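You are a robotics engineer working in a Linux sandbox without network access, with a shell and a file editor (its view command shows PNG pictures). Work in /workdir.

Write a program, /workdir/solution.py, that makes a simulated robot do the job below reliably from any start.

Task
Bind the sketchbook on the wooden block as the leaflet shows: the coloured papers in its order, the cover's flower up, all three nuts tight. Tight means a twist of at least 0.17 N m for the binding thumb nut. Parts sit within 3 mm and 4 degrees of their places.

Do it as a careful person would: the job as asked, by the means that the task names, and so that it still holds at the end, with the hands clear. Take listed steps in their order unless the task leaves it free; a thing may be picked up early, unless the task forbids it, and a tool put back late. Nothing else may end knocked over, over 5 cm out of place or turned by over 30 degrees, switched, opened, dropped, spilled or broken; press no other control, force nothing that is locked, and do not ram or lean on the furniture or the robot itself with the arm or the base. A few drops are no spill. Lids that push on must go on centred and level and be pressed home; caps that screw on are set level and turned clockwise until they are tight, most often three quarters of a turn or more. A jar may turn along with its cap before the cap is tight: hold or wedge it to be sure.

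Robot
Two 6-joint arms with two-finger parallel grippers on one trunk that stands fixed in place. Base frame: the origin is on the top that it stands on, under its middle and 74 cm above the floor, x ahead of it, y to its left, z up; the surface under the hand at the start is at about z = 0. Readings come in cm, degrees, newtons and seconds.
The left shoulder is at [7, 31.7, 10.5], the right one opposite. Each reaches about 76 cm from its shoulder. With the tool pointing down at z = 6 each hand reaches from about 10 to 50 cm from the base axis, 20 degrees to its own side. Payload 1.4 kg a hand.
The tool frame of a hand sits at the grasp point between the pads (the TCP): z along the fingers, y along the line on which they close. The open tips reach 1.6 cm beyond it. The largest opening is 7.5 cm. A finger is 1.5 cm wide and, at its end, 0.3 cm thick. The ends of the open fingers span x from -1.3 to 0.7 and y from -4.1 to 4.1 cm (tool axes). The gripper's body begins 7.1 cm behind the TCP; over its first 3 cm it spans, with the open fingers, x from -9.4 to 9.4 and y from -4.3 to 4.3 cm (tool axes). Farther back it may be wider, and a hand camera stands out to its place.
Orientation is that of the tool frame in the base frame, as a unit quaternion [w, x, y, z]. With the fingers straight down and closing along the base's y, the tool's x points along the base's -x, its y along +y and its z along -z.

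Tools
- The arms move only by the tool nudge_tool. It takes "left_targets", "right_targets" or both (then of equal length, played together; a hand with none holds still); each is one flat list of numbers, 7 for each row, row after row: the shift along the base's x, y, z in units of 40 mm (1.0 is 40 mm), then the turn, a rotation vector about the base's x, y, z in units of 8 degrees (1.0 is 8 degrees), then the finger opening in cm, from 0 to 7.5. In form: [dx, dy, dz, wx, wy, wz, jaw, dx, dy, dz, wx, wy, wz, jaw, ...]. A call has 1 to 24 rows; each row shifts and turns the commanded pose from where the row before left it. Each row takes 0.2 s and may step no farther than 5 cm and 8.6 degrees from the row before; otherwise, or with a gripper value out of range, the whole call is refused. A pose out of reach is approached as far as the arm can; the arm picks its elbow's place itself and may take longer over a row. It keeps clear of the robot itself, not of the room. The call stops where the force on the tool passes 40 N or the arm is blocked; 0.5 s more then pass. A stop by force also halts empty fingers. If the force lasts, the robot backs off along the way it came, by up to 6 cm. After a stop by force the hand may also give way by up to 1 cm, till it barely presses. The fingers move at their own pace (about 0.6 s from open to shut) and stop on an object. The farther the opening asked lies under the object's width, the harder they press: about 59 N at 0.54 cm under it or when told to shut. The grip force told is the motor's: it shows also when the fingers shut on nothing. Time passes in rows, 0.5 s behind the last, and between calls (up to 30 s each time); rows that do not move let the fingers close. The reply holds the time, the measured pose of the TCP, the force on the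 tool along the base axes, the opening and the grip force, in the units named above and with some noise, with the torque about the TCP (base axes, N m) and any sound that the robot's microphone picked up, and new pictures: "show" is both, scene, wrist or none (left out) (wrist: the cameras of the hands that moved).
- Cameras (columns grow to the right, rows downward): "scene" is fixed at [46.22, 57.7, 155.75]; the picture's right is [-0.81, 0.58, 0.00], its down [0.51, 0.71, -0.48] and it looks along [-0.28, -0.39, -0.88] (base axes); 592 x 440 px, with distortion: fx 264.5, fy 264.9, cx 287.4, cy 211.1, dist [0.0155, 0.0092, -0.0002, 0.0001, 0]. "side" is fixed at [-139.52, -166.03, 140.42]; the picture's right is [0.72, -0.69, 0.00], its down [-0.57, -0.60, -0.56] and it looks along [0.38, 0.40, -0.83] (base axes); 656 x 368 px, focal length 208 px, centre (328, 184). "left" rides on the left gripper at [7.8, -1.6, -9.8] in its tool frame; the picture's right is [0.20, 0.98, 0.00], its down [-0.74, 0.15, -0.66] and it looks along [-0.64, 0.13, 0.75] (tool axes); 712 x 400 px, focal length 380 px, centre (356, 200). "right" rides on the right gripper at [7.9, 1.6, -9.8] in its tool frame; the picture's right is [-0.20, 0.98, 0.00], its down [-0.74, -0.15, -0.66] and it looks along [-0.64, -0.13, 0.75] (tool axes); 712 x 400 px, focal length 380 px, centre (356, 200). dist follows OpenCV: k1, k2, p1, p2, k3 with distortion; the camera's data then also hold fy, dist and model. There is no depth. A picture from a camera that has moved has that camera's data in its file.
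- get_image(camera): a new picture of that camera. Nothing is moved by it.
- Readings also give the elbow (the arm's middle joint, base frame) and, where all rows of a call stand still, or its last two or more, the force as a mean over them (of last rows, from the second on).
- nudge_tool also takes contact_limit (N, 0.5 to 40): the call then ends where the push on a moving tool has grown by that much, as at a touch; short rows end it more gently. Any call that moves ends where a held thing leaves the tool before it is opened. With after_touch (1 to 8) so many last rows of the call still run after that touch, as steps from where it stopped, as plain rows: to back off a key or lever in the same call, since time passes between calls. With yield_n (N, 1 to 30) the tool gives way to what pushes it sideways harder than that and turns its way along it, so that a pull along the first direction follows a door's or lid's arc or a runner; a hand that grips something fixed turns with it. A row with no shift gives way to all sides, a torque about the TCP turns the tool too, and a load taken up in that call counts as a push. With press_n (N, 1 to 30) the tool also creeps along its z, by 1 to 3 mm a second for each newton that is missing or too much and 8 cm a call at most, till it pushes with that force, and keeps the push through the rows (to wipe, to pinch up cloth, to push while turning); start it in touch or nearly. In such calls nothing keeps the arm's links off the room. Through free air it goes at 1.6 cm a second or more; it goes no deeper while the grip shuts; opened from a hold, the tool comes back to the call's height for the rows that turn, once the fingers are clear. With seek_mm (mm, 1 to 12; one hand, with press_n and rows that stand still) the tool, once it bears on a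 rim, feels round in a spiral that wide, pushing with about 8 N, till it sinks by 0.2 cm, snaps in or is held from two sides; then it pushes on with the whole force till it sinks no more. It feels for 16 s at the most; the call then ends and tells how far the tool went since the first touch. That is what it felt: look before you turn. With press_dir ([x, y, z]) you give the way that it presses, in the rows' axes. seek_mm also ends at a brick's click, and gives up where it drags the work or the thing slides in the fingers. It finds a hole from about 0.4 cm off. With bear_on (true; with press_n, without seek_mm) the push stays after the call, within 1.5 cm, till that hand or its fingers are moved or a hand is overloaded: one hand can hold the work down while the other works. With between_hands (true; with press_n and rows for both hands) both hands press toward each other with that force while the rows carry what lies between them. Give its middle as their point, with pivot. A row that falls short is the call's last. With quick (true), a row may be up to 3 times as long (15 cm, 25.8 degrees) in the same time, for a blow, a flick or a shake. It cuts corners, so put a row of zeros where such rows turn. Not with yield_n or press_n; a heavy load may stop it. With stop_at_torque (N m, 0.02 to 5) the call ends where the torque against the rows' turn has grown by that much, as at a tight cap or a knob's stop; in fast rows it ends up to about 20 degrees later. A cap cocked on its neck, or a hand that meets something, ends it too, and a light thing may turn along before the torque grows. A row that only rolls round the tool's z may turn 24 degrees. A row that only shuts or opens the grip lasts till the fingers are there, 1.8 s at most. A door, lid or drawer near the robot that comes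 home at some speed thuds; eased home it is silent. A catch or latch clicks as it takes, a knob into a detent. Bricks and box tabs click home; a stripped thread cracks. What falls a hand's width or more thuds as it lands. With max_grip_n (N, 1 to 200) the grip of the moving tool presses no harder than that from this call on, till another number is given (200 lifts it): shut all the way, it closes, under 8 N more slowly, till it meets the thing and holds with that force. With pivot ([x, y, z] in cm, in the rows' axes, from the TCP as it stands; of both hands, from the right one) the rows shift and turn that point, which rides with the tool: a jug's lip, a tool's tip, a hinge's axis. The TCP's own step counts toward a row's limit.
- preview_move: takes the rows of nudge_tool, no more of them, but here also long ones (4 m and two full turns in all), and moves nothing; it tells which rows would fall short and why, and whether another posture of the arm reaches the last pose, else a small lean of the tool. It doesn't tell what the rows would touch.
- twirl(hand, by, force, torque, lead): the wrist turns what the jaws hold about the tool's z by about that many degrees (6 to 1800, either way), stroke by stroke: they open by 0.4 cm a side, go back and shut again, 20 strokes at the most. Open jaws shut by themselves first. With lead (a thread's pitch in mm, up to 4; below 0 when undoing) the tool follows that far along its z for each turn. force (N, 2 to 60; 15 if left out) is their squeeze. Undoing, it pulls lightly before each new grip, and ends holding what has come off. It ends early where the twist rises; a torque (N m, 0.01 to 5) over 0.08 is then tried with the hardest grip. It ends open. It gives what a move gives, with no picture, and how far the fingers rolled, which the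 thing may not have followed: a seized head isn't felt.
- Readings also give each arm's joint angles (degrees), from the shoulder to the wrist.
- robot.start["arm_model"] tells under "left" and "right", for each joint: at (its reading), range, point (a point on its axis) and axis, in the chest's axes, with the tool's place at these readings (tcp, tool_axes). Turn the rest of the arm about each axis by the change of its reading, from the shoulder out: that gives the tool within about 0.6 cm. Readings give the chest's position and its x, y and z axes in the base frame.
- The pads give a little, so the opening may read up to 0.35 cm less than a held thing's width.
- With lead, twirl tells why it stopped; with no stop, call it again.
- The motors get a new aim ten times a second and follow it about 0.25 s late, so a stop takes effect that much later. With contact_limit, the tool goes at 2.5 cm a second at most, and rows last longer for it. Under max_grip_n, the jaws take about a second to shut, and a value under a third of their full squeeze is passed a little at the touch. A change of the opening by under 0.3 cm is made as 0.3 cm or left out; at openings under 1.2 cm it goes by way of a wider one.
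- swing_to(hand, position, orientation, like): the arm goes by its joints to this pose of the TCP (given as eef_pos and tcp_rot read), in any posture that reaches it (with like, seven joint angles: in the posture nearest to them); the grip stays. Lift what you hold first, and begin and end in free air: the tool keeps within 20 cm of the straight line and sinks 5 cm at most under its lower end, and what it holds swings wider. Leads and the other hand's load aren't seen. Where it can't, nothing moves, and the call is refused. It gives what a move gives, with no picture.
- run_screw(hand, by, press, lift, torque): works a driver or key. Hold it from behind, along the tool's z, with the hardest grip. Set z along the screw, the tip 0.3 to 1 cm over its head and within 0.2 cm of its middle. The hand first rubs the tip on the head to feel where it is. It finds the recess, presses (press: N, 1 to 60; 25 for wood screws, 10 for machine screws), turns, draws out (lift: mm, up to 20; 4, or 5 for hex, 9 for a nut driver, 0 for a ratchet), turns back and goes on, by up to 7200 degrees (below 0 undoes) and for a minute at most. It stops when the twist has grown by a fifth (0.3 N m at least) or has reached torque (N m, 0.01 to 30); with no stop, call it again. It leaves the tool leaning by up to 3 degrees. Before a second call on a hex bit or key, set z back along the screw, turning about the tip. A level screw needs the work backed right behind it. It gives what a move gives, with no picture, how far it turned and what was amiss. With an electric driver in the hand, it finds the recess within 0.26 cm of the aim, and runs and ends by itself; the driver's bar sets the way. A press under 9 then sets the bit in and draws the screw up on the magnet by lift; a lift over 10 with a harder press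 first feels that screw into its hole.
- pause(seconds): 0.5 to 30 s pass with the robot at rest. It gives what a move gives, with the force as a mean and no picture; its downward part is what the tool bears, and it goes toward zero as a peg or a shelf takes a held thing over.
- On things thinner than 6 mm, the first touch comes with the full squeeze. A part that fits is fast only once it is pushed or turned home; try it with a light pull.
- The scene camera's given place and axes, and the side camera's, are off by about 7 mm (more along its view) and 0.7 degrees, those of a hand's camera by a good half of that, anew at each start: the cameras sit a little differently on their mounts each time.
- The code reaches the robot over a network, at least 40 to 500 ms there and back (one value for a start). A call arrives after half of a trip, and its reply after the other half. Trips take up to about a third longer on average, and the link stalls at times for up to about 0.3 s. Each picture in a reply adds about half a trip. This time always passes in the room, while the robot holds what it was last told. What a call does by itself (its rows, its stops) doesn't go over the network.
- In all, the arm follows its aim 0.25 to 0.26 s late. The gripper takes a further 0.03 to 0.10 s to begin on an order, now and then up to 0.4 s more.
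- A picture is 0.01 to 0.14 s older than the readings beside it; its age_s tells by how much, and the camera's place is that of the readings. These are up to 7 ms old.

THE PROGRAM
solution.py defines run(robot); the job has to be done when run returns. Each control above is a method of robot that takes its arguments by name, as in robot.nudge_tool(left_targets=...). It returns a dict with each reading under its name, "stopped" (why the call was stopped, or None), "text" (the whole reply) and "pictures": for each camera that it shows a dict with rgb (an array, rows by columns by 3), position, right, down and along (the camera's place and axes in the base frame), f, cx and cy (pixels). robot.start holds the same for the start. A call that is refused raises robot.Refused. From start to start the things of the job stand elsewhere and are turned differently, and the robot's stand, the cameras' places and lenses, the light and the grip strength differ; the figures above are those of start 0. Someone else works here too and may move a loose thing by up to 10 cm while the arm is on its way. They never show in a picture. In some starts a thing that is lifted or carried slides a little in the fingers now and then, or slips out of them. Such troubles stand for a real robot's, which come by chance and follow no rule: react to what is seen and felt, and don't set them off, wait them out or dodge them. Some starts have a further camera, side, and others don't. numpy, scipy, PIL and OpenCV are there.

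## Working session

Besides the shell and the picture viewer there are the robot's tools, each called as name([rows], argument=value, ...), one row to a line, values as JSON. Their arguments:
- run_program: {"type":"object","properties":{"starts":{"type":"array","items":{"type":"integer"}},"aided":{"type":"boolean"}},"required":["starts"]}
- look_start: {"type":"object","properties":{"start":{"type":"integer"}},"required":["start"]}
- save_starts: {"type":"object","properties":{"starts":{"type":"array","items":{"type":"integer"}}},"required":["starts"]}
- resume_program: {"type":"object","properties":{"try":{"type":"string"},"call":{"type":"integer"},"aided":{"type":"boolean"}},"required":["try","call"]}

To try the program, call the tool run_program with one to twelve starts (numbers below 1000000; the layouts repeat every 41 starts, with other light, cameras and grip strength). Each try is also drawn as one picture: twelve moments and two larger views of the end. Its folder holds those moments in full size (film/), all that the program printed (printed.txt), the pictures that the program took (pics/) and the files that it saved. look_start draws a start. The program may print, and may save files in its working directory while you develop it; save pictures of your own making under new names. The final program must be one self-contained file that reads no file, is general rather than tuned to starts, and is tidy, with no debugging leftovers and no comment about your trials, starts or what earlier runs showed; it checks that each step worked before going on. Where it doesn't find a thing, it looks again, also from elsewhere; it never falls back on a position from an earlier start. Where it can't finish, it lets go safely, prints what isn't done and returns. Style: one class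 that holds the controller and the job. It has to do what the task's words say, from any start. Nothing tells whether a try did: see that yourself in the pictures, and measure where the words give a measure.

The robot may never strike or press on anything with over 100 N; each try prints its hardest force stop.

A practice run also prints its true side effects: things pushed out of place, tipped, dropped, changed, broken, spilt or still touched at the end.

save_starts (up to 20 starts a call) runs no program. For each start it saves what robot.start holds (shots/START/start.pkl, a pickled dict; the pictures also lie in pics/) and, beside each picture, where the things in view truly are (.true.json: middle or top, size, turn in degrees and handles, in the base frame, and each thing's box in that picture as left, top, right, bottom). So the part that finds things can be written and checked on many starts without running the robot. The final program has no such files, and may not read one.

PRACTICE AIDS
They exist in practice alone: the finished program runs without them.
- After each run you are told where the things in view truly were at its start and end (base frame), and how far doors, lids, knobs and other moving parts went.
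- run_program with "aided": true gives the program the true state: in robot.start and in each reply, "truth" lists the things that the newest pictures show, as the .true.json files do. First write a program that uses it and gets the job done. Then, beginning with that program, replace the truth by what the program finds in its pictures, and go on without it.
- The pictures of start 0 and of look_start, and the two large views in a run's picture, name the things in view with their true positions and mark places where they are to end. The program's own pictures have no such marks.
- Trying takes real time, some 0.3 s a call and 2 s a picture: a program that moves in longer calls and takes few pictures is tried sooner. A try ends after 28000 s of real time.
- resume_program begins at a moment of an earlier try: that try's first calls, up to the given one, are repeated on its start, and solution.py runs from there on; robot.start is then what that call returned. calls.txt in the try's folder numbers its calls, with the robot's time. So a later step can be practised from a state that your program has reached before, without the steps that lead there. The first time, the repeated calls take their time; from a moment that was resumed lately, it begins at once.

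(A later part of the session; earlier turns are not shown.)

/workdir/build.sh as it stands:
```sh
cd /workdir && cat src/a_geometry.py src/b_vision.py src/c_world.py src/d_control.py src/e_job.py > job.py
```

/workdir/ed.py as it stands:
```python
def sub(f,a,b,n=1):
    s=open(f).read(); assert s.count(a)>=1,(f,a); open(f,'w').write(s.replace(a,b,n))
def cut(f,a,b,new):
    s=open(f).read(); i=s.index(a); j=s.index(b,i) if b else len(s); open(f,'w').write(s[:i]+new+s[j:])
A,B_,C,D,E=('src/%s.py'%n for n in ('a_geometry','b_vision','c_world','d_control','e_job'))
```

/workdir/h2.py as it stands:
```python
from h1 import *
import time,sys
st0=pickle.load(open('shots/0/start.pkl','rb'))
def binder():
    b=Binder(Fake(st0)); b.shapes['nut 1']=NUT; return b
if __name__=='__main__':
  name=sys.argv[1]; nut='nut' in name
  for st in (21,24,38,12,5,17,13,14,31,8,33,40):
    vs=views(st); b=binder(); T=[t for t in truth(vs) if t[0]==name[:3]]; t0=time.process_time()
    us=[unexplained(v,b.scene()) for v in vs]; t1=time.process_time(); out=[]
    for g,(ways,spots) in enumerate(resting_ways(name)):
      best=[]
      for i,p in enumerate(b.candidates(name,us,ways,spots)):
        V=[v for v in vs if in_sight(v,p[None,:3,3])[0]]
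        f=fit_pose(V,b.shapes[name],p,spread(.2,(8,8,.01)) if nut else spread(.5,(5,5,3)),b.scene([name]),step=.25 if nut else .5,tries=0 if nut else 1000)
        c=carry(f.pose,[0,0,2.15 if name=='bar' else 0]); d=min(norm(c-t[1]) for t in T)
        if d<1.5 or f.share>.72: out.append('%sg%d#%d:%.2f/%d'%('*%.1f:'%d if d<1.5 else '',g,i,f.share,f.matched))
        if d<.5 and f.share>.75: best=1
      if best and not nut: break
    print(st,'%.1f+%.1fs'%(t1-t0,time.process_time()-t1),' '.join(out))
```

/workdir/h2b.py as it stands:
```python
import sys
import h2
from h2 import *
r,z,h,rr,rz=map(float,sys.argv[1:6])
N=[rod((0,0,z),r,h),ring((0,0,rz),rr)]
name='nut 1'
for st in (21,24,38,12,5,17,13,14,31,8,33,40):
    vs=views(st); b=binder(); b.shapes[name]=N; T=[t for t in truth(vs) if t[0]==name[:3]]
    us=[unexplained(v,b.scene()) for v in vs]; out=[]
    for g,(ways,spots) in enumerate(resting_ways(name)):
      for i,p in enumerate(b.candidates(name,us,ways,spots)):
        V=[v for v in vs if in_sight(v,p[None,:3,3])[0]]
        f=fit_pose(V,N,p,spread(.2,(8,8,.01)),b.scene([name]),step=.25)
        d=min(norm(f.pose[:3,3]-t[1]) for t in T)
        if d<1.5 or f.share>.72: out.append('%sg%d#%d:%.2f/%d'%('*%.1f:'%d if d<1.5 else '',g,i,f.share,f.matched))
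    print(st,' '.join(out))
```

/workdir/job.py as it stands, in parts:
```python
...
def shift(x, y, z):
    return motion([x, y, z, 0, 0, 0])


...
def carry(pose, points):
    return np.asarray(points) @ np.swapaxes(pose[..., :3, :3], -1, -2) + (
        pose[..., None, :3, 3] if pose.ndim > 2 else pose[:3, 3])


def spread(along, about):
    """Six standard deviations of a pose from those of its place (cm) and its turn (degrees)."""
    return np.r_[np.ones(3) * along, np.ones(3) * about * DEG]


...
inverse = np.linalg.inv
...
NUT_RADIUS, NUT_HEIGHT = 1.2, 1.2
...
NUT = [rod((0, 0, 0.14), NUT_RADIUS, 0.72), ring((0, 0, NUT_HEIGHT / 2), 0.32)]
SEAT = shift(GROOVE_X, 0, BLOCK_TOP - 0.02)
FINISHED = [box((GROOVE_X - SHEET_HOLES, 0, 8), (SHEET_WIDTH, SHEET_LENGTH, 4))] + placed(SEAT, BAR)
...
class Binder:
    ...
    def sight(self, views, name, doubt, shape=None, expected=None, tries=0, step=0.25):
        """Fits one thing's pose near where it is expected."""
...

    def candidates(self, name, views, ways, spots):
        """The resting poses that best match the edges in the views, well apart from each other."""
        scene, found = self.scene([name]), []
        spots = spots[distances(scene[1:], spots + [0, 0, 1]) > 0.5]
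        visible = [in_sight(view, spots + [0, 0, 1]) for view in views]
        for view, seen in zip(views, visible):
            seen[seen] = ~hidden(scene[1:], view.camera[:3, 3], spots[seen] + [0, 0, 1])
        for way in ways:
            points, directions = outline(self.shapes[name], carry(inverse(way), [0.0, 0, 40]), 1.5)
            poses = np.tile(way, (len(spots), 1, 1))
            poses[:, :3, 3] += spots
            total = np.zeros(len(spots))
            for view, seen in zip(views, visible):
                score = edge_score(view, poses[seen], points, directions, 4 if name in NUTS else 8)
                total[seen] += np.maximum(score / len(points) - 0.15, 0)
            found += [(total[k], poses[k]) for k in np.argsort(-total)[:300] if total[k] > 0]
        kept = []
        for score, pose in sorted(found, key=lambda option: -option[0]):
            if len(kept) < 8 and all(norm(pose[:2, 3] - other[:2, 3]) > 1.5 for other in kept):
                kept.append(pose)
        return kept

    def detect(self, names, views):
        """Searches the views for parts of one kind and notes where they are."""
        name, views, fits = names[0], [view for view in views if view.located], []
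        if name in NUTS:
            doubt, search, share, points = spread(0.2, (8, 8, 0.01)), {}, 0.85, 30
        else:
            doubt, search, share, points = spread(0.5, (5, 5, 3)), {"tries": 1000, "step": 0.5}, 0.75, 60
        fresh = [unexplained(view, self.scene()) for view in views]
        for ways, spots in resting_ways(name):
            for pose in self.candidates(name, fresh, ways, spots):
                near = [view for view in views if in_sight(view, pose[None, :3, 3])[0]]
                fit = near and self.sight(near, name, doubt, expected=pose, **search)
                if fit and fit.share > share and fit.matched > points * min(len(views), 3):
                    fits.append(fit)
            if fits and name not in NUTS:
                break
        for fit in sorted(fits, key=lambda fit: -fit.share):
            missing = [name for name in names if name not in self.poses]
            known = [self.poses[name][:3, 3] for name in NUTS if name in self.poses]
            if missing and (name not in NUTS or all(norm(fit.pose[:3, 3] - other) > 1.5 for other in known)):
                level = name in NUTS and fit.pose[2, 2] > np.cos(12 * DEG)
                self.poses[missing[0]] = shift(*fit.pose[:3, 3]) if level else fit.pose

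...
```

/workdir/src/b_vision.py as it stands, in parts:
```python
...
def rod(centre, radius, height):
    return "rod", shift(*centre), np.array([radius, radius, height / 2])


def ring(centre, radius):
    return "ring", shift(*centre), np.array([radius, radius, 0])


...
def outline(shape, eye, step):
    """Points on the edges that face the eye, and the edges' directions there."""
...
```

View /workdir/m.png

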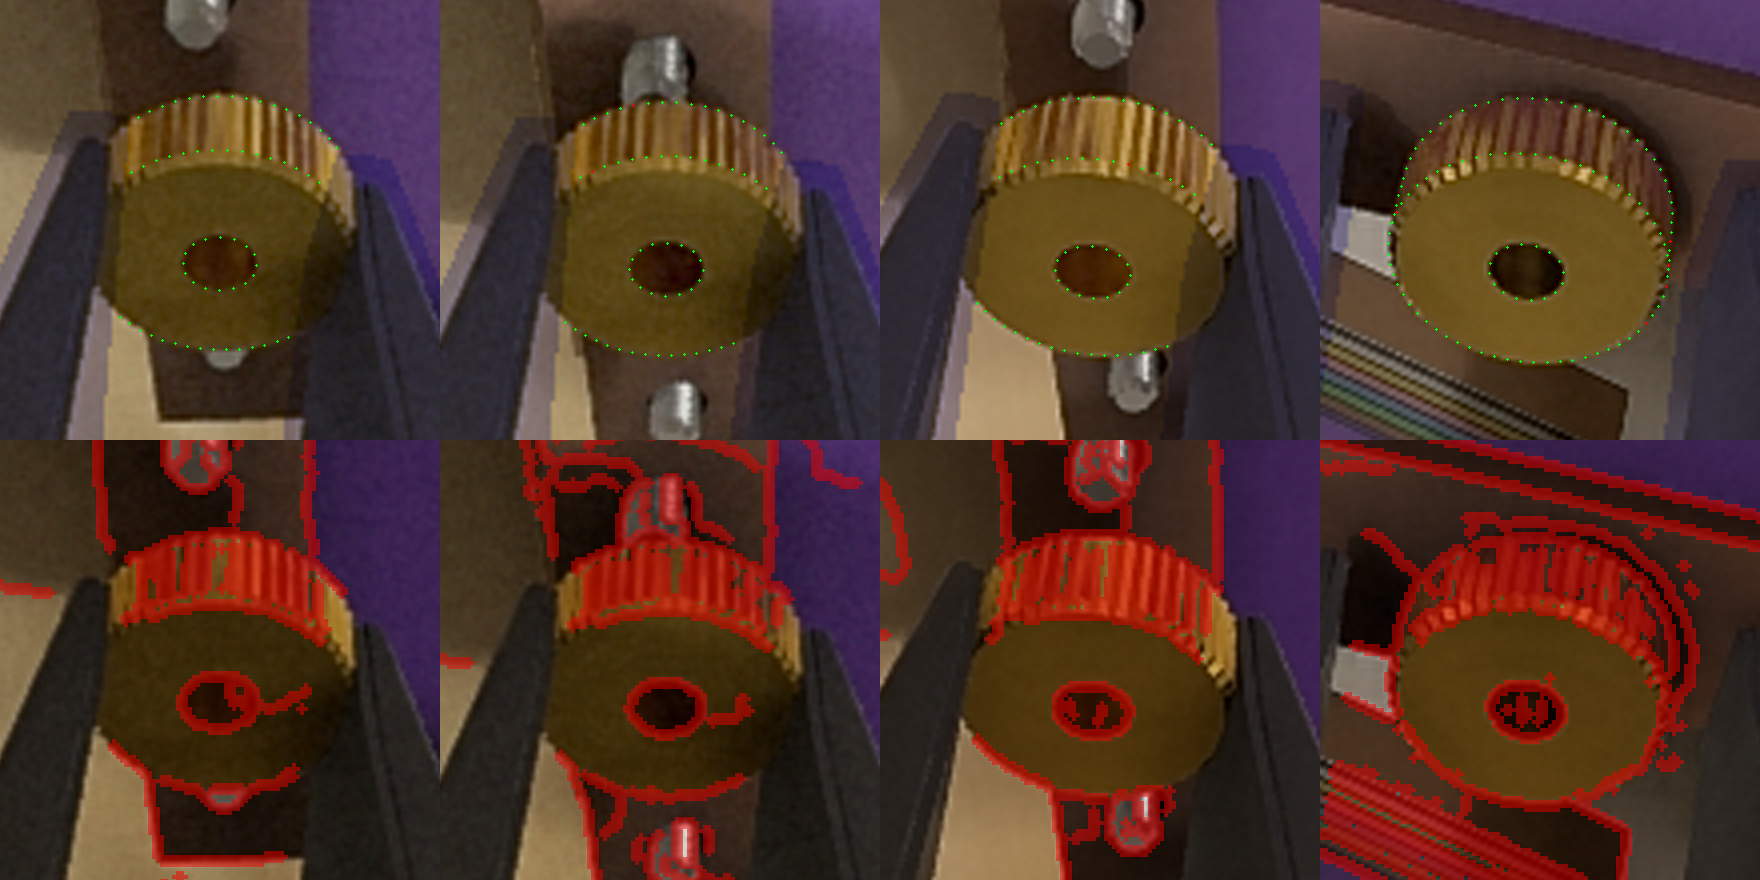

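```bash
cd /workdir && python3 - <<'EOF'
from ed import *
sub(C,"SEAT = shift(","NUT_FROM_AFAR = [rod((0, 0, 0.16), 1.15, 0.88), ring((0, 0, NUT_HEIGHT / 2), 0.3)]\nSEAT = shift(")
sub(E,"def candidates(self, name, views, ways, spots):","def candidates(self, name, shape, views, ways, spots):")
sub(E,"outline(self.shapes[name], carry(inverse(way)","outline(shape, carry(inverse(way)")
sub(E,"doubt, search, share, points = spread(0.2, (8, 8, 0.01)), {}, 0.85, 30","shape, doubt, search, share, points = NUT_FROM_AFAR, spread(0.2, (8, 8, 0.01)), {}, 0.85, 30")
sub(E,"""            doubt, search, share, points = spread(0.5, (5, 5, 3)), {"tries": 1000, "step": 0.5}, 0.75, 60""","""            shape, doubt, search = self.shapes[name], spread(0.5, (5, 5, 3)), {"tries": 1000, "step": 0.5}
            share, points = 0.75, 60""")
sub(E,"self.candidates(name, fresh, ways, spots)","self.candidates(name, shape, fresh, ways, spots)")
sub(E,"self.sight(near, name, doubt, expected=pose, **search)","self.sight(near, name, doubt, shape, pose, **search)")
sub('h2.py',"b.candidates(name,us,","b.candidates(name,b.shapes[name],us,")
sub('h2b.py',"b.candidates(name,us,","b.candidates(name,N,us,")
EOF
sh build.sh; python3 h2.py bar; df -h /workdir /tmp | tail -2; du -sh runs
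```

```text
21 1.2+35.4s *0.4:g1#0:0.49/336 *0.1:g1#1:0.84/548 *0.4:g1#3:0.47/267
24 1.3+11.5s *0.2:g0#0:0.90/335
38 1.4+12.5s *0.0:g0#0:0.93/632
12 1.2+10.6s *0.0:g0#0:0.89/829
5 1.3+11.7s *0.1:g0#0:0.89/539 *0.1:g0#6:0.89/539
17 1.2+11.5s *0.1:g0#0:0.82/336
13 1.3+12.7s *0.1:g0#0:0.77/1088 *0.2:g0#5:0.74/979 *0.1:g0#7:0.77/1099
14 1.2+13.0s *0.0:g0#0:0.94/764
31 1.2+11.6s *0.1:g0#0:0.91/860
8 1.4+11.9s *0.1:g0#0:0.95/788 *0.1:g0#6:0.96/790
33 1.3+11.5s *0.0:g0#0:0.93/745 *0.1:g0#6:0.93/738
40 1.2+11.5s *0.0:g0#0:0.95/933
/dev/vda        252G  3.1G   79G   4% /
/dev/vda        252G  3.1G   79G   4% /
1.5G	runs
```

run_program(starts=[82,83,84,85,86,87,88,89,90,91,92,93], aided=true)

```text
start 82: the program ran to its end; ended at 462 s after 144 calls; force stops 0; side effects: none; picture: runs/019_start82/film.png
truly, at the start (base frame, cm): post bar middle [28.8, 58.7, 3.5], turned 89.0 degrees; back cover middle [37.8, 8.5, 6.8], turned 90.0 degrees; white paper block middle [41.8, 59.5, 6.8], turned 90.0 degrees; yellow paper block middle [45.8, 8.5, 6.8], turned 90.0 degrees; blue paper block middle [33.8, 8.5, 6.8], turned 90.0 degrees; green paper block middle [37.8, 59.5, 6.8], turned 90.0 degrees; brown paper block middle [41.8, 8.5, 6.8], turned 90.0 degrees; front cover middle [33.8, 59.5, 6.8], turned 90.0 degrees; spine strip middle [25.5, 7.0, 2.2], turned -90.0 degrees; binding thumb nut middle [25.2, 31.2, 1.5], turned 41.0 degrees; binding thumb nut middle [42.0, 47.4, 1.5], turned 100.0 degrees; yellow t-shirt middle [43.7, -21.0, 2.2], its own corners (two of the hem, then the upper outer ends) [[38.7, -23.3, 0.3], [44.1, -20.4, 0.2], [46.9, -27.2, 0.1], [39.3, -9.5, 0.1]], the middle of its top edge [48.2, -17.5, 0.2], 22% lying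 open; bookbinding board middle [35.0, 34.0, 2.0], turned -90.0 degrees; binding block middle [41.0, 34.0, 3.4], turned -90.0 degrees
truly, at the end (base frame, cm): post bar middle [40.7, 34.0, 6.2], turned 90.0 degrees; back cover middle [37.8, 8.5, 6.8], turned 90.0 degrees; white paper block middle [41.8, 59.5, 6.8], turned 90.0 degrees; yellow paper block middle [45.8, 8.5, 6.8], turned 90.0 degrees; blue paper block middle [33.8, 8.5, 6.8], turned 90.0 degrees; green paper block middle [37.8, 59.5, 6.8], turned 90.0 degrees; front cover middle [33.9, 59.5, 6.8], turned 90.0 degrees; spine strip middle [25.5, 7.0, 2.2], turned -90.0 degrees; yellow t-shirt middle [43.7, -21.0, 2.2], its own corners (two of the hem, then the upper outer ends) [[38.7, -23.3, 0.3], [44.1, -20.4, 0.2], [46.9, -27.2, 0.1], [39.3, -9.5, 0.1]], the middle of its top edge [48.2, -17.5, 0.2], 22% lying open; bookbinding board middle [35.0, 34.0, 2.0], turned -90.0 degrees; binding block middle [41.0, 34.0, 3.4], turned -90.0 degrees
Trouble: the bar slipped out of the left hand.
Trouble: the bar does not sit in its groove.
Trouble: the bar was not found.
Trouble: the bar was not found.
Stopped, as the bar was not found. Not done: post bar, clearing the nuts, back cover, white paper, yellow paper, pink paper, blue paper, green paper, brown paper, front cover, spine strip, nut 1, tightening nut 1, nut 2, tightening nut 2, nut 3, tightening nut 3.
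t 461.4 cpu 197.077963603

start 83: the program ran to its end; ended at 134 s after 56 calls; force stops 0; side effects: none; picture: runs/019_start83/film.png
truly, at the start (base frame, cm): post bar middle [20.2, 69.0, 3.5], turned 166.0 degrees; back cover middle [37.8, 8.5, 6.8], turned 90.0 degrees; white paper block middle [41.8, 59.5, 6.8], turned 90.0 degrees; yellow paper block middle [45.8, 8.5, 6.8], turned 90.0 degrees; pink paper block middle [45.8, 59.5, 6.8], turned 90.0 degrees; blue paper block middle [33.8, 8.5, 6.8], turned 90.0 degrees; green paper block middle [37.8, 59.5, 6.8], turned 90.0 degrees; brown paper block middle [41.8, 8.5, 6.8], turned 90.0 degrees; front cover middle [33.8, 59.5, 6.8], turned 90.0 degrees; spine strip middle [25.5, 7.0, 2.2], turned -90.0 degrees; binding thumb nut middle [26.2, 50.6, 1.5], turned 126.0 degrees; binding thumb nut middle [24.6, 28.3, 1.5], turned -171.0 degrees; binding thumb nut middle [21.3, 7.2, 1.5], turned 18.0 degrees; yellow t-shirt middle [43.7, -21.0, 2.2], its own corners (two of the hem, then the upper outer ends) [[38.7, -23.3, 0.3], [44.1, -20.4, 0.2], [46.9, -27.2, 0.1], [39.3, -9.5, 0.1]], the middle of its top edge [48.2, -17.5, 0.2], 22% lying open; bookbinding board middle [35.0, 34.0, 2.0], turned -90.0 degrees; binding block middle [41.0, 34.0, 3.4], turned -90.0 degrees
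truly, at the end (base frame, cm): post bar middle [20.2, 69.0, 3.5], turned 166.0 degrees; back cover middle [37.8, 8.5, 6.8], turned 90.0 degrees; white paper block middle [41.8, 59.5, 6.8], turned 90.0 degrees; yellow paper block middle [45.8, 8.5, 6.8], turned 90.0 degrees; pink paper block middle [45.8, 59.5, 6.8], turned 90.0 degrees; blue paper block middle [33.8, 8.5, 6.8], turned 90.0 degrees; green paper block middle [37.8, 59.5, 6.8], turned 90.0 degrees; brown paper block middle [41.8, 8.5, 6.8], turned 90.0 degrees; front cover middle [33.8, 59.5, 6.8], turned 90.0 degrees; spine strip middle [25.5, 7.0, 2.2], turned -90.0 degrees; binding thumb nut middle [24.6, 28.3, 1.5], turned -171.0 degrees; binding thumb nut middle [21.3, 7.2, 1.5], turned 18.0 degrees; yellow t-shirt middle [43.7, -21.0, 2.2], its own corners (two of the hem, then the upper outer ends) [[38.7, -23.3, 0.3], [44.1, -20.4, 0.2], [46.9, -27.2, 0.1], [39.3, -9.5, 0.1]], the middle of its top edge [48.2, -17.5, 0.2], 22% lying open; bookbinding board middle [35.0, 34.0, 2.0], turned -90.0 degrees; binding block middle [41.0, 34.0, 3.4], turned -90.0 degrees
Trouble: the left arm was stopped: stopped in row 2 (left hand): the arm was blocked (forearm on something outside); the commanded pose is now the measured one.
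Trouble: the left arm was stopped: stopped in row 2 (left hand): the arm was blocked (forearm on something outside); the commanded pose is now the measured one.
Trouble: the left arm was stopped: stopped in row 2 (left hand): the arm was blocked (forearm on something outside); the commanded pose is now the measured one.
Trouble: the left arm was stopped: stopped in row 2 (left hand): the arm was blocked (forearm on something outside); the commanded pose is now the measured one.
Stopped, as the left arm was stopped: stopped in row 2 (left hand): the arm was blocked (forearm on something outside); the commanded pose is now the measured one. Not done: post bar, clearing the nuts, back cover, white paper, yellow paper, pink paper, blue paper, green paper, brown paper, front cover, spine strip, nut 1, tightening nut 1, nut 2, tightening nut 2, nut 3, tightening nut 3.
t 134.0 cpu 34.160313603

start 84: the program ran to its end; ended at 1531 s after 990 calls; force stops 0; side effects: none; picture: runs/019_start84/film.png
truly, at the start (base frame, cm): post bar middle [22.2, 66.4, 3.5], turned -132.0 degrees; back cover middle [37.8, 8.5, 6.8], turned 90.0 degrees; white paper block middle [41.8, 59.5, 6.8], turned 90.0 degrees; yellow paper block middle [45.8, 8.5, 6.8], turned 90.0 degrees; pink paper block middle [45.8, 59.5, 6.8], turned 90.0 degrees; blue paper block middle [33.8, 8.5, 6.8], turned 90.0 degrees; green paper block middle [37.8, 59.5, 6.8], turned 90.0 degrees; brown paper block middle [41.8, 8.5, 6.8], turned 90.0 degrees; front cover middle [33.8, 59.5, 6.8], turned 90.0 degrees; spine strip middle [25.5, 7.0, 2.2], turned -90.0 degrees; yellow t-shirt middle [43.7, -21.0, 2.2], its own corners (two of the hem, then the upper outer ends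) [[38.7, -23.3, 0.3], [44.1, -20.4, 0.2], [46.9, -27.2, 0.1], [39.3, -9.5, 0.1]], the middle of its top edge [48.2, -17.5, 0.2], 22% lying open; bookbinding board middle [35.0, 34.0, 2.0], turned -90.0 degrees; binding block middle [41.0, 34.0, 3.4], turned -90.0 degrees
truly, at the end (base frame, cm): post bar middle [43.7, 33.9, 8.1], turned 89.0 degrees; back cover middle [38.9, 34.0, 6.1], turned 89.0 degrees; white paper block middle [38.9, 34.0, 6.4], turned -91.0 degrees; pink paper block middle [38.9, 34.0, 7.3], turned -91.0 degrees; blue paper block middle [38.9, 34.0, 7.8], turned 89.0 degrees; green paper block middle [39.0, 34.0, 8.3], turned -91.0 degrees; brown paper block middle [39.0, 34.0, 8.8], turned 89.0 degrees; front cover middle [39.0, 34.0, 9.2], turned -91.0 degrees; spine strip middle [43.8, 34.0, 9.5], turned -91.0 degrees; binding thumb nut middle [43.8, 39.1, 10.4], turned -75.0 degrees; binding thumb nut middle [43.8, 33.9, 10.4], turned 108.0 degrees; yellow t-shirt middle [43.7, -21.0, 2.2], its own corners (two of the hem, then the upper outer ends) [[38.7, -23.3, 0.3], [44.1, -20.4, 0.2], [46.9, -27.2, 0.1], [39.3, -9.5, 0.1]], the middle of its top edge [48.2, -17.5, 0.2], 22% lying open; bookbinding board middle [35.0, 34.0, 2.0], turned -90.0 degrees; binding block middle [41.0, 34.0, 3.4], turned -90.0 degrees
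Trouble: the front cover slipped out of the left hand.
Trouble: the left arm did not get to its place.
Trouble: the left arm did not get to its place.
t 1531.1 cpu 103.557547279

start 85: the program ran to its end; ended at 1468 s after 909 calls; force stops 0; side effects: none; picture: runs/019_start85/film.png
truly, at the start (base frame, cm): post bar middle [31.4, 40.9, 3.5], turned 99.0 degrees; back cover middle [37.8, 8.5, 6.8], turned 90.0 degrees; white paper block middle [41.8, 59.5, 6.8], turned 90.0 degrees; yellow paper block middle [45.8, 8.5, 6.8], turned 90.0 degrees; pink paper block middle [45.8, 59.5, 6.8], turned 90.0 degrees; blue paper block middle [33.8, 8.5, 6.8], turned 90.0 degrees; green paper block middle [37.8, 59.5, 6.8], turned 90.0 degrees; brown paper block middle [41.8, 8.5, 6.8], turned 90.0 degrees; front cover middle [33.8, 59.5, 6.8], turned 90.0 degrees; spine strip middle [25.5, 7.0, 2.2], turned -90.0 degrees; binding thumb nut middle [25.8, 30.0, 1.5], turned 78.0 degrees; yellow t-shirt middle [43.7, -21.0, 2.2], its own corners (two of the hem, then the upper outer ends) [[38.7, -23.3, 0.3], [44.1, -20.4, 0.2], [46.9, -27.2, 0.1], [39.3, -9.5, 0.1]], the middle of its top edge [48.2, -17.5, 0.2], 22% lying open; bookbinding board middle [35.0, 34.0, 2.0], turned -90.0 degrees; binding block middle [41.0, 34.0, 3.4], turned -90.0 degrees
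truly, at the end (base frame, cm): post bar middle [43.7, 33.9, 8.1], turned 89.0 degrees; back cover middle [38.9, 33.9, 6.1], turned 90.0 degrees; white paper block middle [38.9, 33.9, 6.4], turned -91.0 degrees; yellow paper block middle [38.9, 33.9, 6.9], turned 89.0 degrees; pink paper block middle [38.9, 33.9, 7.3], turned -91.0 degrees; blue paper block middle [38.9, 33.9, 7.8], turned 89.0 degrees; green paper block middle [38.9, 34.0, 8.3], turned -91.0 degrees; brown paper block middle [38.9, 34.0, 8.8], turned 89.0 degrees; front cover middle [38.9, 34.0, 9.2], turned -91.0 degrees; spine strip middle [43.7, 33.9, 9.6], turned -91.0 degrees; binding thumb nut middle [43.8, 33.9, 10.4], turned -178.0 degrees; binding thumb nut middle [43.8, 39.1, 10.4], turned -86.0 degrees; binding thumb nut middle [43.7, 28.7, 10.4], turned -10.0 degrees; yellow t-shirt middle [43.7, -21.0, 2.2], its own corners (two of the hem, then the upper outer ends) [[38.7, -23.3, 0.3], [44.1, -20.4, 0.2], [46.9, -27.2, 0.1], [39.3, -9.5, 0.1]], the middle of its top edge [48.2, -17.5, 0.2], 22% lying open; bookbinding board middle [35.0, 34.0, 2.0], turned -90.0 degrees; binding block middle [41.0, 34.0, 3.4], turned -90.0 degrees
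t 1468.3 cpu 102.308445674

start 86: the program ran to its end; ended at 10 s after 6 calls; force stops 0; side effects: none; picture: runs/019_start86/film.png
truly, at the start (base frame, cm): post bar middle [17.8, 62.0, 3.5], turned 121.0 degrees; back cover middle [32.8, 13.5, 6.8], turned 90.0 degrees; white paper block middle [36.8, 64.5, 6.8], turned 90.0 degrees; yellow paper block middle [40.8, 13.5, 6.8], turned 90.0 degrees; pink paper block middle [40.8, 64.5, 6.8], turned 90.0 degrees; blue paper block middle [28.8, 13.5, 6.8], turned 90.0 degrees; green paper block middle [32.8, 64.5, 6.8], turned 90.0 degrees; brown paper block middle [36.8, 13.5, 6.8], turned 90.0 degrees; front cover middle [28.8, 64.5, 6.8], turned 90.0 degrees; spine strip middle [20.5, 12.0, 2.2], turned -90.0 degrees; binding thumb nut middle [25.6, 74.5, 1.5], turned -97.0 degrees; binding thumb nut middle [20.3, 30.7, 1.5], turned -68.0 degrees; binding block middle [36.0, 39.0, 3.4], turned -90.0 degrees; bookbinding board middle [30.0, 39.0, 2.0], turned -90.0 degrees; yellow t-shirt middle [38.7, -16.0, 2.2], its own corners (two of the hem, then the upper outer ends) [[33.7, -18.3, 0.3], [39.1, -15.4, 0.2], [41.9, -22.2, 0.1], [34.3, -4.5, 0.1]], the middle of its top edge [43.2, -12.5, 0.2], 22% lying open; bookbinding leaflet middle [57.0, 39.0, 13.3], turned -90.0 degrees
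truly, at the end (base frame, cm): post bar middle [17.8, 62.0, 3.5], turned 121.0 degrees; back cover middle [32.8, 13.5, 6.8], turned 90.0 degrees; yellow paper block middle [40.8, 13.5, 6.8], turned 90.0 degrees; pink paper block middle [40.8, 64.5, 6.8], turned 90.0 degrees; blue paper block middle [28.8, 13.5, 6.8], turned 90.0 degrees; brown paper block middle [36.8, 13.5, 6.8], turned 90.0 degrees; front cover middle [28.8, 64.5, 6.8], turned 90.0 degrees; spine strip middle [20.5, 12.0, 2.2], turned -90.0 degrees; binding thumb nut middle [20.3, 30.7, 1.5], turned -68.0 degrees; bookbinding board middle [30.0, 39.0, 2.0], turned -90.0 degrees; binding block middle [36.0, 39.0, 3.4], turned -90.0 degrees; yellow t-shirt middle [38.7, -16.0, 2.2], its own corners (two of the hem, then the upper outer ends) [[33.7, -18.3, 0.3], [39.1, -15.4, 0.2], [41.9, -22.2, 0.1], [34.3, -4.5, 0.1]], the middle of its top edge [43.2, -12.5, 0.2], 22% lying open; bookbinding leaflet middle [57.0, 39.0, 13.3], turned -90.0 degrees
Trouble: the left arm fell short.
Trouble: the left arm fell short.
Trouble: the left arm fell short.
Trouble: the left arm fell short.
Stopped, as the left arm fell short. Not done: survey, survey, post bar, clearing the nuts, back cover, white paper, yellow paper, pink paper, blue paper, green paper, brown paper, front cover, spine strip, nut 1, tightening nut 1, nut 2, tightening nut 2, nut 3, tightening nut 3.
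t 10.4 cpu 0.80333888

start 87: the program ran to its end; ended at 1660 s after 959 calls; force stops 0; side effects: none; picture: runs/019_start87/film.png
truly, at the start (base frame, cm): post bar middle [18.6, 64.2, 3.3], turned -36.0 degrees; back cover middle [37.8, 8.5, 6.8], turned 90.0 degrees; white paper block middle [41.8, 59.5, 6.8], turned 90.0 degrees; yellow paper block middle [45.8, 8.5, 6.8], turned 90.0 degrees; pink paper block middle [45.8, 59.5, 6.8], turned 90.0 degrees; blue paper block middle [33.8, 8.5, 6.8], turned 90.0 degrees; green paper block middle [37.8, 59.5, 6.8], turned 90.0 degrees; brown paper block middle [41.8, 8.5, 6.8], turned 90.0 degrees; front cover middle [33.8, 59.5, 6.8], turned 90.0 degrees; spine strip middle [25.5, 7.0, 2.2], turned -90.0 degrees; yellow t-shirt middle [43.7, -21.0, 2.2], its own corners (two of the hem, then the upper outer ends) [[38.7, -23.3, 0.3], [44.1, -20.4, 0.2], [46.9, -27.2, 0.1], [39.3, -9.5, 0.1]], the middle of its top edge [48.2, -17.5, 0.2], 22% lying open; bookbinding board middle [35.0, 34.0, 2.0], turned -90.0 degrees; binding block middle [41.0, 34.0, 3.4], turned -90.0 degrees
truly, at the end (base frame, cm): back cover middle [38.9, 34.1, 6.1], turned 90.0 degrees; white paper block middle [38.9, 34.1, 6.4], turned -91.0 degrees; yellow paper block middle [38.9, 34.1, 6.9], turned 89.0 degrees; pink paper block middle [38.9, 34.1, 7.3], turned -91.0 degrees; blue paper block middle [38.9, 34.1, 7.8], turned 89.0 degrees; green paper block middle [38.9, 34.2, 8.3], turned -91.0 degrees; brown paper block middle [38.9, 34.2, 8.8], turned 89.0 degrees; front cover middle [38.9, 34.2, 9.2], turned -91.0 degrees; spine strip middle [43.7, 34.1, 9.6], turned -91.0 degrees; binding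 thumb nut middle [43.8, 39.3, 10.4], turned -141.0 degrees; binding thumb nut middle [43.7, 34.1, 10.4], turned -1.0 degrees; binding thumb nut middle [43.7, 28.9, 10.4], turned -54.0 degrees; yellow t-shirt middle [43.7, -21.0, 2.2], its own corners (two of the hem, then the upper outer ends) [[38.7, -23.3, 0.3], [44.1, -20.4, 0.2], [46.9, -27.2, 0.1], [39.3, -9.5, 0.1]], the middle of its top edge [48.2, -17.5, 0.2], 22% lying open; bookbinding board middle [35.0, 34.0, 2.0], turned -90.0 degrees; binding block middle [41.0, 34.0, 3.4], turned -90.0 degrees
t 1659.8 cpu 97.772296675

start 88: the program ran to its end; ended at 1739 s after 942 calls; force stops 0; side effects: none; picture: runs/019_start88/film.png
truly, at the start (base frame, cm): post bar middle [31.1, 59.3, 3.5], turned 93.0 degrees; back cover middle [37.8, 8.5, 6.8], turned 90.0 degrees; white paper block middle [41.8, 59.5, 6.8], turned 90.0 degrees; yellow paper block middle [45.8, 8.5, 6.8], turned 90.0 degrees; pink paper block middle [45.8, 59.5, 6.8], turned 90.0 degrees; blue paper block middle [33.8, 8.5, 6.8], turned 90.0 degrees; green paper block middle [37.8, 59.5, 6.8], turned 90.0 degrees; brown paper block middle [41.8, 8.5, 6.8], turned 90.0 degrees; front cover middle [33.8, 59.5, 6.8], turned 90.0 degrees; spine strip middle [25.5, 7.0, 2.2], turned -90.0 degrees; binding thumb nut middle [19.1, 39.4, 0.8], turned 113.0 degrees; yellow t-shirt middle [43.7, -21.0, 2.2], its own corners (two of the hem, then the upper outer ends) [[38.7, -23.3, 0.3], [44.1, -20.4, 0.2], [46.9, -27.2, 0.1], [39.3, -9.5, 0.1]], the middle of its top edge [48.2, -17.5, 0.2], 22% lying open; bookbinding board middle [35.0, 34.0, 2.0], turned -90.0 degrees; binding block middle [41.0, 34.0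, 3.4], turned -90.0 degrees
truly, at the end (base frame, cm): post bar middle [43.7, 34.0, 8.1], turned 89.0 degrees; pink paper block middle [38.9, 34.1, 7.3], turned -91.0 degrees; blue paper block middle [38.9, 34.1, 7.8], turned 89.0 degrees; green paper block middle [38.9, 34.2, 8.3], turned -91.0 degrees; front cover middle [38.9, 34.2, 9.2], turned -91.0 degrees; spine strip middle [43.7, 34.1, 9.5], turned -91.0 degrees; binding thumb nut middle [43.8, 39.2, 10.4], turned -145.0 degrees; binding thumb nut middle [43.7, 28.8, 10.4], turned 7.0 degrees; binding thumb nut middle [43.7, 34.0, 10.4], turned 73.0 degrees; yellow t-shirt middle [43.7, -21.0, 2.2], its own corners (two of the hem, then the upper outer ends) [[38.7, -23.3, 0.3], [44.1, -20.4, 0.2], [46.9, -27.2, 0.1], [39.3, -9.5, 0.1]], the middle of its top edge [48.2, -17.5, 0.2], 22% lying open; bookbinding board middle [35.0, 34.0, 2.0], turned -90.0 degrees; binding block middle [41.0, 34.0, 3.4], turned -90.0 degrees
t 1738.6 cpu 107.281396056

start 89: the program ran to its end; ended at 656 s after 308 calls; force stops 0; side effects: none; picture: runs/019_start89/film.png
truly, at the start (base frame, cm): post bar middle [26.6, 65.7, 3.5], turned 45.0 degrees; back cover middle [37.8, 8.5, 6.8], turned 90.0 degrees; white paper block middle [41.8, 59.5, 6.8], turned 90.0 degrees; yellow paper block middle [45.8, 8.5, 6.8], turned 90.0 degrees; pink paper block middle [45.8, 59.5, 6.8], turned 90.0 degrees; blue paper block middle [33.8, 8.5, 6.8], turned 90.0 degrees; green paper block middle [37.8, 59.5, 6.8], turned 90.0 degrees; brown paper block middle [41.8, 8.5, 6.8], turned 90.0 degrees; front cover middle [33.8, 59.5, 6.8], turned 90.0 degrees; spine strip middle [25.5, 7.0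, 2.2], turned -90.0 degrees; binding thumb nut middle [16.0, 42.6, 0.6], turned -145.0 degrees; binding thumb nut middle [25.8, 32.3, 1.5], turned -97.0 degrees; yellow t-shirt middle [43.7, -21.0, 2.2], its own corners (two of the hem, then the upper outer ends) [[38.7, -23.3, 0.3], [44.1, -20.4, 0.2], [46.9, -27.2, 0.1], [39.3, -9.5, 0.1]], the middle of its top edge [48.2, -17.5, 0.2], 22% lying open; bookbinding board middle [35.0, 34.0, 2.0], turned -90.0 degrees; binding block middle [41.0, 34.0, 3.4], turned -90.0 degrees
truly, at the end (base frame, cm): back cover middle [38.9, 33.8, 6.1], turned 91.0 degrees; white paper block middle [38.8, 33.8, 6.4], turned -89.0 degrees; yellow paper block middle [38.8, 33.8, 6.9], turned 91.0 degrees; pink paper block middle [38.8, 33.8, 7.4], turned -89.0 degrees; blue paper block middle [38.6, 9.2, 9.3], turned -179.0 degrees; green paper block middle [37.8, 59.5, 6.8], turned 90.0 degrees; brown paper block middle [41.9, 4.5, 6.8], turned 90.0 degrees; front cover middle [33.8, 59.5, 6.8], turned 90.0 degrees; spine strip middle [25.5, 7.0, 2.2], turned -90.0 degrees; yellow t-shirt middle [43.7, -21.0, 2.2], its own corners (two of the hem, then the upper outer ends) [[38.7, -23.3, 0.3], [44.1, -20.4, 0.2], [46.9, -27.2, 0.1], [39.3, -9.5, 0.1]], the middle of its top edge [48.2, -17.5, 0.2], 22% lying open; bookbinding board middle [35.0, 34.0, 2.0], turned -90.0 degrees
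Trouble: the left arm did not get to its place.
Trouble: the left arm did not get to its place.
Trouble: the left arm did not get to its place.
Trouble: the left arm did not get to its place.
Stopped, as the left arm did not get to its place. Not done: blue paper, green paper, brown paper, front cover, spine strip, nut 1, tightening nut 1, nut 2, tightening nut 2, nut 3, tightening nut 3.
t 655.6 cpu 156.880731096

start 90: the program ran to its end; ended at 1383 s after 825 calls; force stops 0; side effects: none; picture: runs/019_start90/film.png
truly, at the start (base frame, cm): post bar middle [26.0, 30.9, 3.5], turned 157.0 degrees; back cover middle [37.8, 8.5, 6.8], turned 90.0 degrees; white paper block middle [41.8, 59.5, 6.8], turned 90.0 degrees; pink paper block middle [45.8, 59.5, 6.8], turned 90.0 degrees; blue paper block middle [33.8, 8.5, 6.8], turned 90.0 degrees; green paper block middle [37.8, 59.5, 6.8], turned 90.0 degrees; brown paper block middle [41.8, 8.5, 6.8], turned 90.0 degrees; front cover middle [33.8, 59.5, 6.8], turned 90.0 degrees; spine strip middle [25.5, 7.0, 2.2], turned -90.0 degrees; binding thumb nut middle [34.2, 48.0, 1.5], turned -139.0 degrees; binding thumb nut middle [32.2, 40.3, 1.5], turned -124.0 degrees; yellow t-shirt middle [43.7, -21.0, 2.2], its own corners (two of the hem, then the upper outer ends) [[38.7, -23.3, 0.3], [44.1, -20.4, 0.2], [46.9, -27.2, 0.1], [39.3, -9.5, 0.1]], the middle of its top edge [48.2, -17.5, 0.2], 22% lying open; bookbinding board middle [35.0, 34.0, 2.0], turned -90.0 degrees; binding block middle [41.0, 34.0, 3.4], turned -90.0 degrees
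truly, at the end (base frame, cm): post bar middle [43.7, 33.9, 8.1], turned 89.0 degrees; white paper block middle [38.9, 33.9, 6.4], turned -90.0 degrees; pink paper block middle [38.9, 33.9, 7.4], turned -91.0 degrees; green paper block middle [38.9, 34.0, 8.4], turned -91.0 degrees; front cover middle [38.9, 34.0, 9.2], turned -91.0 degrees; spine strip middle [43.7, 34.0, 9.6], turned -91.0 degrees; yellow t-shirt middle [43.7, -21.0, 2.2], its own corners (two of the hem, then the upper outer ends) [[38.7, -23.3, 0.3], [44.1, -20.4, 0.2], [46.9, -27.2, 0.1], [39.3, -9.5, 0.1]], the middle of its top edge [48.2, -17.5, 0.2], 22% lying open; bookbinding board middle [35.0, 34.0, 2.0], turned -90.0 degrees; binding block middle [41.0, 34.0, 3.4], turned -90.0 degrees
Trouble: the nut 2 was not found.
Trouble: the nut 2 was not found.
Trouble: the nut 2 was not found.
Trouble: the nut 2 could not be picked up.
Stopped, as the nut 2 could not be picked up. Not done: nut 2, tightening nut 2, nut 3, tightening nut 3.
t 1382.9 cpu 155.209922687

start 91: the program ran to its end; ended at 1020 s after 625 calls; force stops 1, the hardest at 40 N; side effects: none; picture: runs/019_start91/film.png
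truly, at the start (base frame, cm): post bar middle [25.1, 68.5, 3.5], turned 92.0 degrees; back cover middle [37.8, 8.5, 6.8], turned 90.0 degrees; white paper block middle [41.8, 59.5, 6.8], turned 90.0 degrees; yellow paper block middle [45.8, 8.5, 6.8], turned 90.0 degrees; pink paper block middle [45.8, 59.5, 6.8], turned 90.0 degrees; blue paper block middle [33.8, 8.5, 6.8], turned 90.0 degrees; green paper block middle [37.8, 59.5, 6.8], turned 90.0 degrees; brown paper block middle [41.8, 8.5, 6.8], turned 90.0 degrees; front cover middle [33.8, 59.5, 6.8], turned 90.0 degrees; spine strip middle [25.5, 7.0, 2.2], turned -90.0 degrees; binding thumb nut middle [20.4, 59.4, 1.5], turned 145.0 degrees; binding thumb nut middle [19.3, 41.8, 1.0], turned 106.0 degrees; binding thumb nut middle [30.6, 45.0, 1.5], turned 63.0 degrees; yellow t-shirt middle [43.7, -21.0, 2.2], its own corners (two of the hem, then the upper outer ends) [[38.7, -23.3, 0.3], [44.1, -20.4, 0.2], [46.9, -27.2, 0.1], [39.3, -9.5, 0.1]], the middle of its top edge [48.2, -17.5, 0.2], 22% lying open; bookbinding board middle [35.0, 34.0, 2.0], turned -90.0 degrees; binding block middle [41.0, 34.0, 3.4], turned -90.0 degrees
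truly, at the end (base frame, cm): post bar middle [43.8, 33.9, 8.1], turned 90.0 degrees; back cover middle [39.0, 33.9, 6.1], turned 90.0 degrees; white paper block middle [39.0, 33.9, 6.4], turned -91.0 degrees; yellow paper block middle [39.0, 33.9, 6.9], turned 90.0 degrees; pink paper block middle [39.0, 33.9, 7.4], turned -90.0 degrees; blue paper block middle [39.1, 33.9, 7.9], turned 90.0 degrees; green paper block middle [39.1, 34.0, 8.4], turned -90.0 degrees; brown paper block middle [39.1, 34.0, 8.9], turned 90.0 degrees; front cover middle [39.1, 34.0, 9.3], turned -91.0 degrees; spine strip middle [43.9, 34.0, 9.7], turned -90.0 degrees; binding thumb nut middle [20.4, 59.4, 1.5], turned 145.0 degrees; binding thumb nut middle [19.2, 41.8, 1.0], turned 106.0 degrees; binding thumb nut middle [43.9, 34.8, 10.9], turned 53.0 degrees; bookbinding board middle [35.0, 34.0, 2.0], turned -90.0 degrees; yellow t-shirt middle [43.7, -21.0, 2.2], its own corners (two of the hem, then the upper outer ends) [[38.7, -23.3, 0.3], [44.1, -20.4, 0.2], [46.9, -27.2, 0.1], [39.3, -9.5, 0.1]], the middle of its top edge [48.2, -17.5, 0.2], 22% lying open; binding block middle [41.0, 34.0, 3.4], turned -90.0 degrees
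Trouble: the left arm was stopped: stopped in row 1 (left hand): the force on the tool passed its limit at 40 N (the readings are from after the stop); the commanded pose is now the measured one.
Trouble: the nut 1 did not take to its post.
Trouble: the nut 1 was not found.
Trouble: the nut 1 was not found.
Trouble: the nut 1 was not found.
Stopped, as the nut 1 was not found. Not done: nut 1, tightening nut 1, nut 2, tightening nut 2, nut 3, tightening nut 3.
t 1020.4 cpu 131.360545301

start 92: the program ran to its end; ended at 540 s after 307 calls; force stops 0; side effects: none; picture: runs/019_start92/film.png
truly, at the start (base frame, cm): post bar middle [27.1, 47.3, 3.5], turned -8.0 degrees; back cover middle [37.8, 13.5, 6.8], turned 90.0 degrees; white paper block middle [41.8, 64.5, 6.8], turned 90.0 degrees; yellow paper block middle [45.8, 13.5, 6.8], turned 90.0 degrees; pink paper block middle [45.8, 64.5, 6.8], turned 90.0 degrees; blue paper block middle [33.8, 13.5, 6.8], turned 90.0 degrees; green paper block middle [37.8, 64.5, 6.8], turned 90.0 degrees; brown paper block middle [41.8, 13.5, 6.8], turned 90.0 degrees; front cover middle [33.8, 64.5, 6.8], turned 90.0 degrees; spine strip middle [25.5, 12.0, 2.2], turned -90.0 degrees; binding thumb nut middle [26.8, 63.3, 1.5], turned -127.0 degrees; yellow t-shirt middle [43.7, -16.0, 2.2], its own corners (two of the hem, then the upper outer ends) [[38.7, -18.3, 0.3], [44.1, -15.4, 0.2], [46.9, -22.2, 0.1], [39.3, -4.5, 0.1]], the middle of its top edge [48.2, -12.5, 0.2], 22% lying open; bookbinding board middle [35.0, 39.0, 2.0], turned -90.0 degrees; binding block middle [41.0, 39.0, 3.4], turned -90.0 degrees
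truly, at the end (base frame, cm): back cover middle [38.9, 38.9, 6.1], turned 91.0 degrees; white paper block middle [38.8, 38.9, 6.4], turned -90.0 degrees; yellow paper block middle [38.9, 38.8, 6.9], turned 91.0 degrees; pink paper block middle [38.9, 38.8, 7.4], turned -89.0 degrees; blue paper block middle [28.5, 17.8, 3.2], turned 72.0 degrees; green paper block middle [37.8, 64.5, 6.8], turned 90.0 degrees; brown paper block middle [41.8, 13.5, 6.8], turned 90.0 degrees; front cover middle [33.8, 64.5, 6.8], turned 90.0 degrees; spine strip middle [24.9, 12.8, 2.5], turned -95.0 degrees; yellow t-shirt middle [43.7, -16.0, 2.2], its own corners (two of the hem, then the upper outer ends) [[38.7, -18.3, 0.3], [44.1, -15.4, 0.2], [46.9, -22.2, 0.1], [39.3, -4.5, 0.1]], the middle of its top edge [48.2, -12.5, 0.2], 22% lying open; bookbinding board middle [35.0, 39.0, 2.0], turned -90.0 degrees; binding block middle [41.0, 39.0, 3.4], turned -90.0 degrees
Trouble: the blue paper slipped out of the left hand.
Trouble: the blue paper is not in its rack.
Trouble: the blue paper is not in its rack.
Trouble: the blue paper is not in its rack.
Stopped, as the blue paper is not in its rack. Not done: blue paper, green paper, brown paper, front cover, spine strip, nut 1, tightening nut 1, nut 2, tightening nut 2, nut 3, tightening nut 3.
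t 540.0 cpu 68.134269832

start 93: the program ran to its end; ended at 1475 s after 922 calls; force stops 0; side effects: none; picture: runs/019_start93/film.png
truly, at the start (base frame, cm): post bar middle [22.7, 55.9, 3.5], turned 95.0 degrees; back cover middle [37.8, 8.5, 6.8], turned 90.0 degrees; white paper block middle [41.8, 59.5, 6.8], turned 90.0 degrees; yellow paper block middle [45.8, 8.5, 6.8], turned 90.0 degrees; pink paper block middle [45.8, 59.5, 6.8], turned 90.0 degrees; blue paper block middle [33.8, 8.5, 6.8], turned 90.0 degrees; green paper block middle [37.8, 59.5, 6.8], turned 90.0 degrees; brown paper block middle [41.8, 8.5, 6.8], turned 90.0 degrees; front cover middle [33.8, 59.5, 6.8], turned 90.0 degrees; spine strip middle [25.5, 7.0, 2.2], turned -90.0 degrees; binding thumb nut middle [27.2, 39.2, 1.5], turned -33.0 degrees; binding thumb nut middle [21.6, 35.7, 1.5], turned 157.0 degrees; yellow t-shirt middle [43.7, -21.0, 2.2], its own corners (two of the hem, then the upper outer ends) [[38.7, -23.3, 0.3], [44.1, -20.4, 0.2], [46.9, -27.2, 0.1], [39.3, -9.5, 0.1]], the middle of its top edge [48.2, -17.5, 0.2], 22% lying open; bookbinding board middle [35.0, 34.0, 2.0], turned -90.0 degrees; binding block middle [41.0, 34.0, 3.4], turned -90.0 degrees
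truly, at the end (base frame, cm): back cover middle [38.9, 33.9, 6.1], turned 90.0 degrees; white paper block middle [38.9, 33.9, 6.4], turned -90.0 degrees; yellow paper block middle [38.9, 33.9, 6.9], turned 90.0 degrees; pink paper block middle [38.9, 33.9, 7.3], turned -90.0 degrees; blue paper block middle [38.9, 33.9, 7.8], turned 89.0 degrees; green paper block middle [38.9, 33.9, 8.3], turned -91.0 degrees; brown paper block middle [38.9, 34.0, 8.8], turned 89.0 degrees; front cover middle [39.0, 34.0, 9.2], turned -91.0 degrees; spine strip middle [43.8, 34.0, 9.6], turned -91.0 degrees; binding thumb nut middle [43.8, 39.1, 10.4], turned -153.0 degrees; binding thumb nut middle [43.7, 33.9, 10.4], turned -60.0 degrees; binding thumb nut middle [43.7, 28.7, 10.4], turned 148.0 degrees; yellow t-shirt middle [43.7, -21.0, 2.2], its own corners (two of the hem, then the upper outer ends) [[38.7, -23.3, 0.3], [44.1, -20.4, 0.2], [46.9, -27.2, 0.1], [39.3, -9.5, 0.1]], the middle of its top edge [48.2, -17.5, 0.2], 22% lying open; bookbinding board middle [35.0, 34.0, 2.0], turned -90.0 degrees; binding block middle [41.0, 34.0, 3.4], turned -90.0 degrees
t 1474.9 cpu 101.116583369
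```

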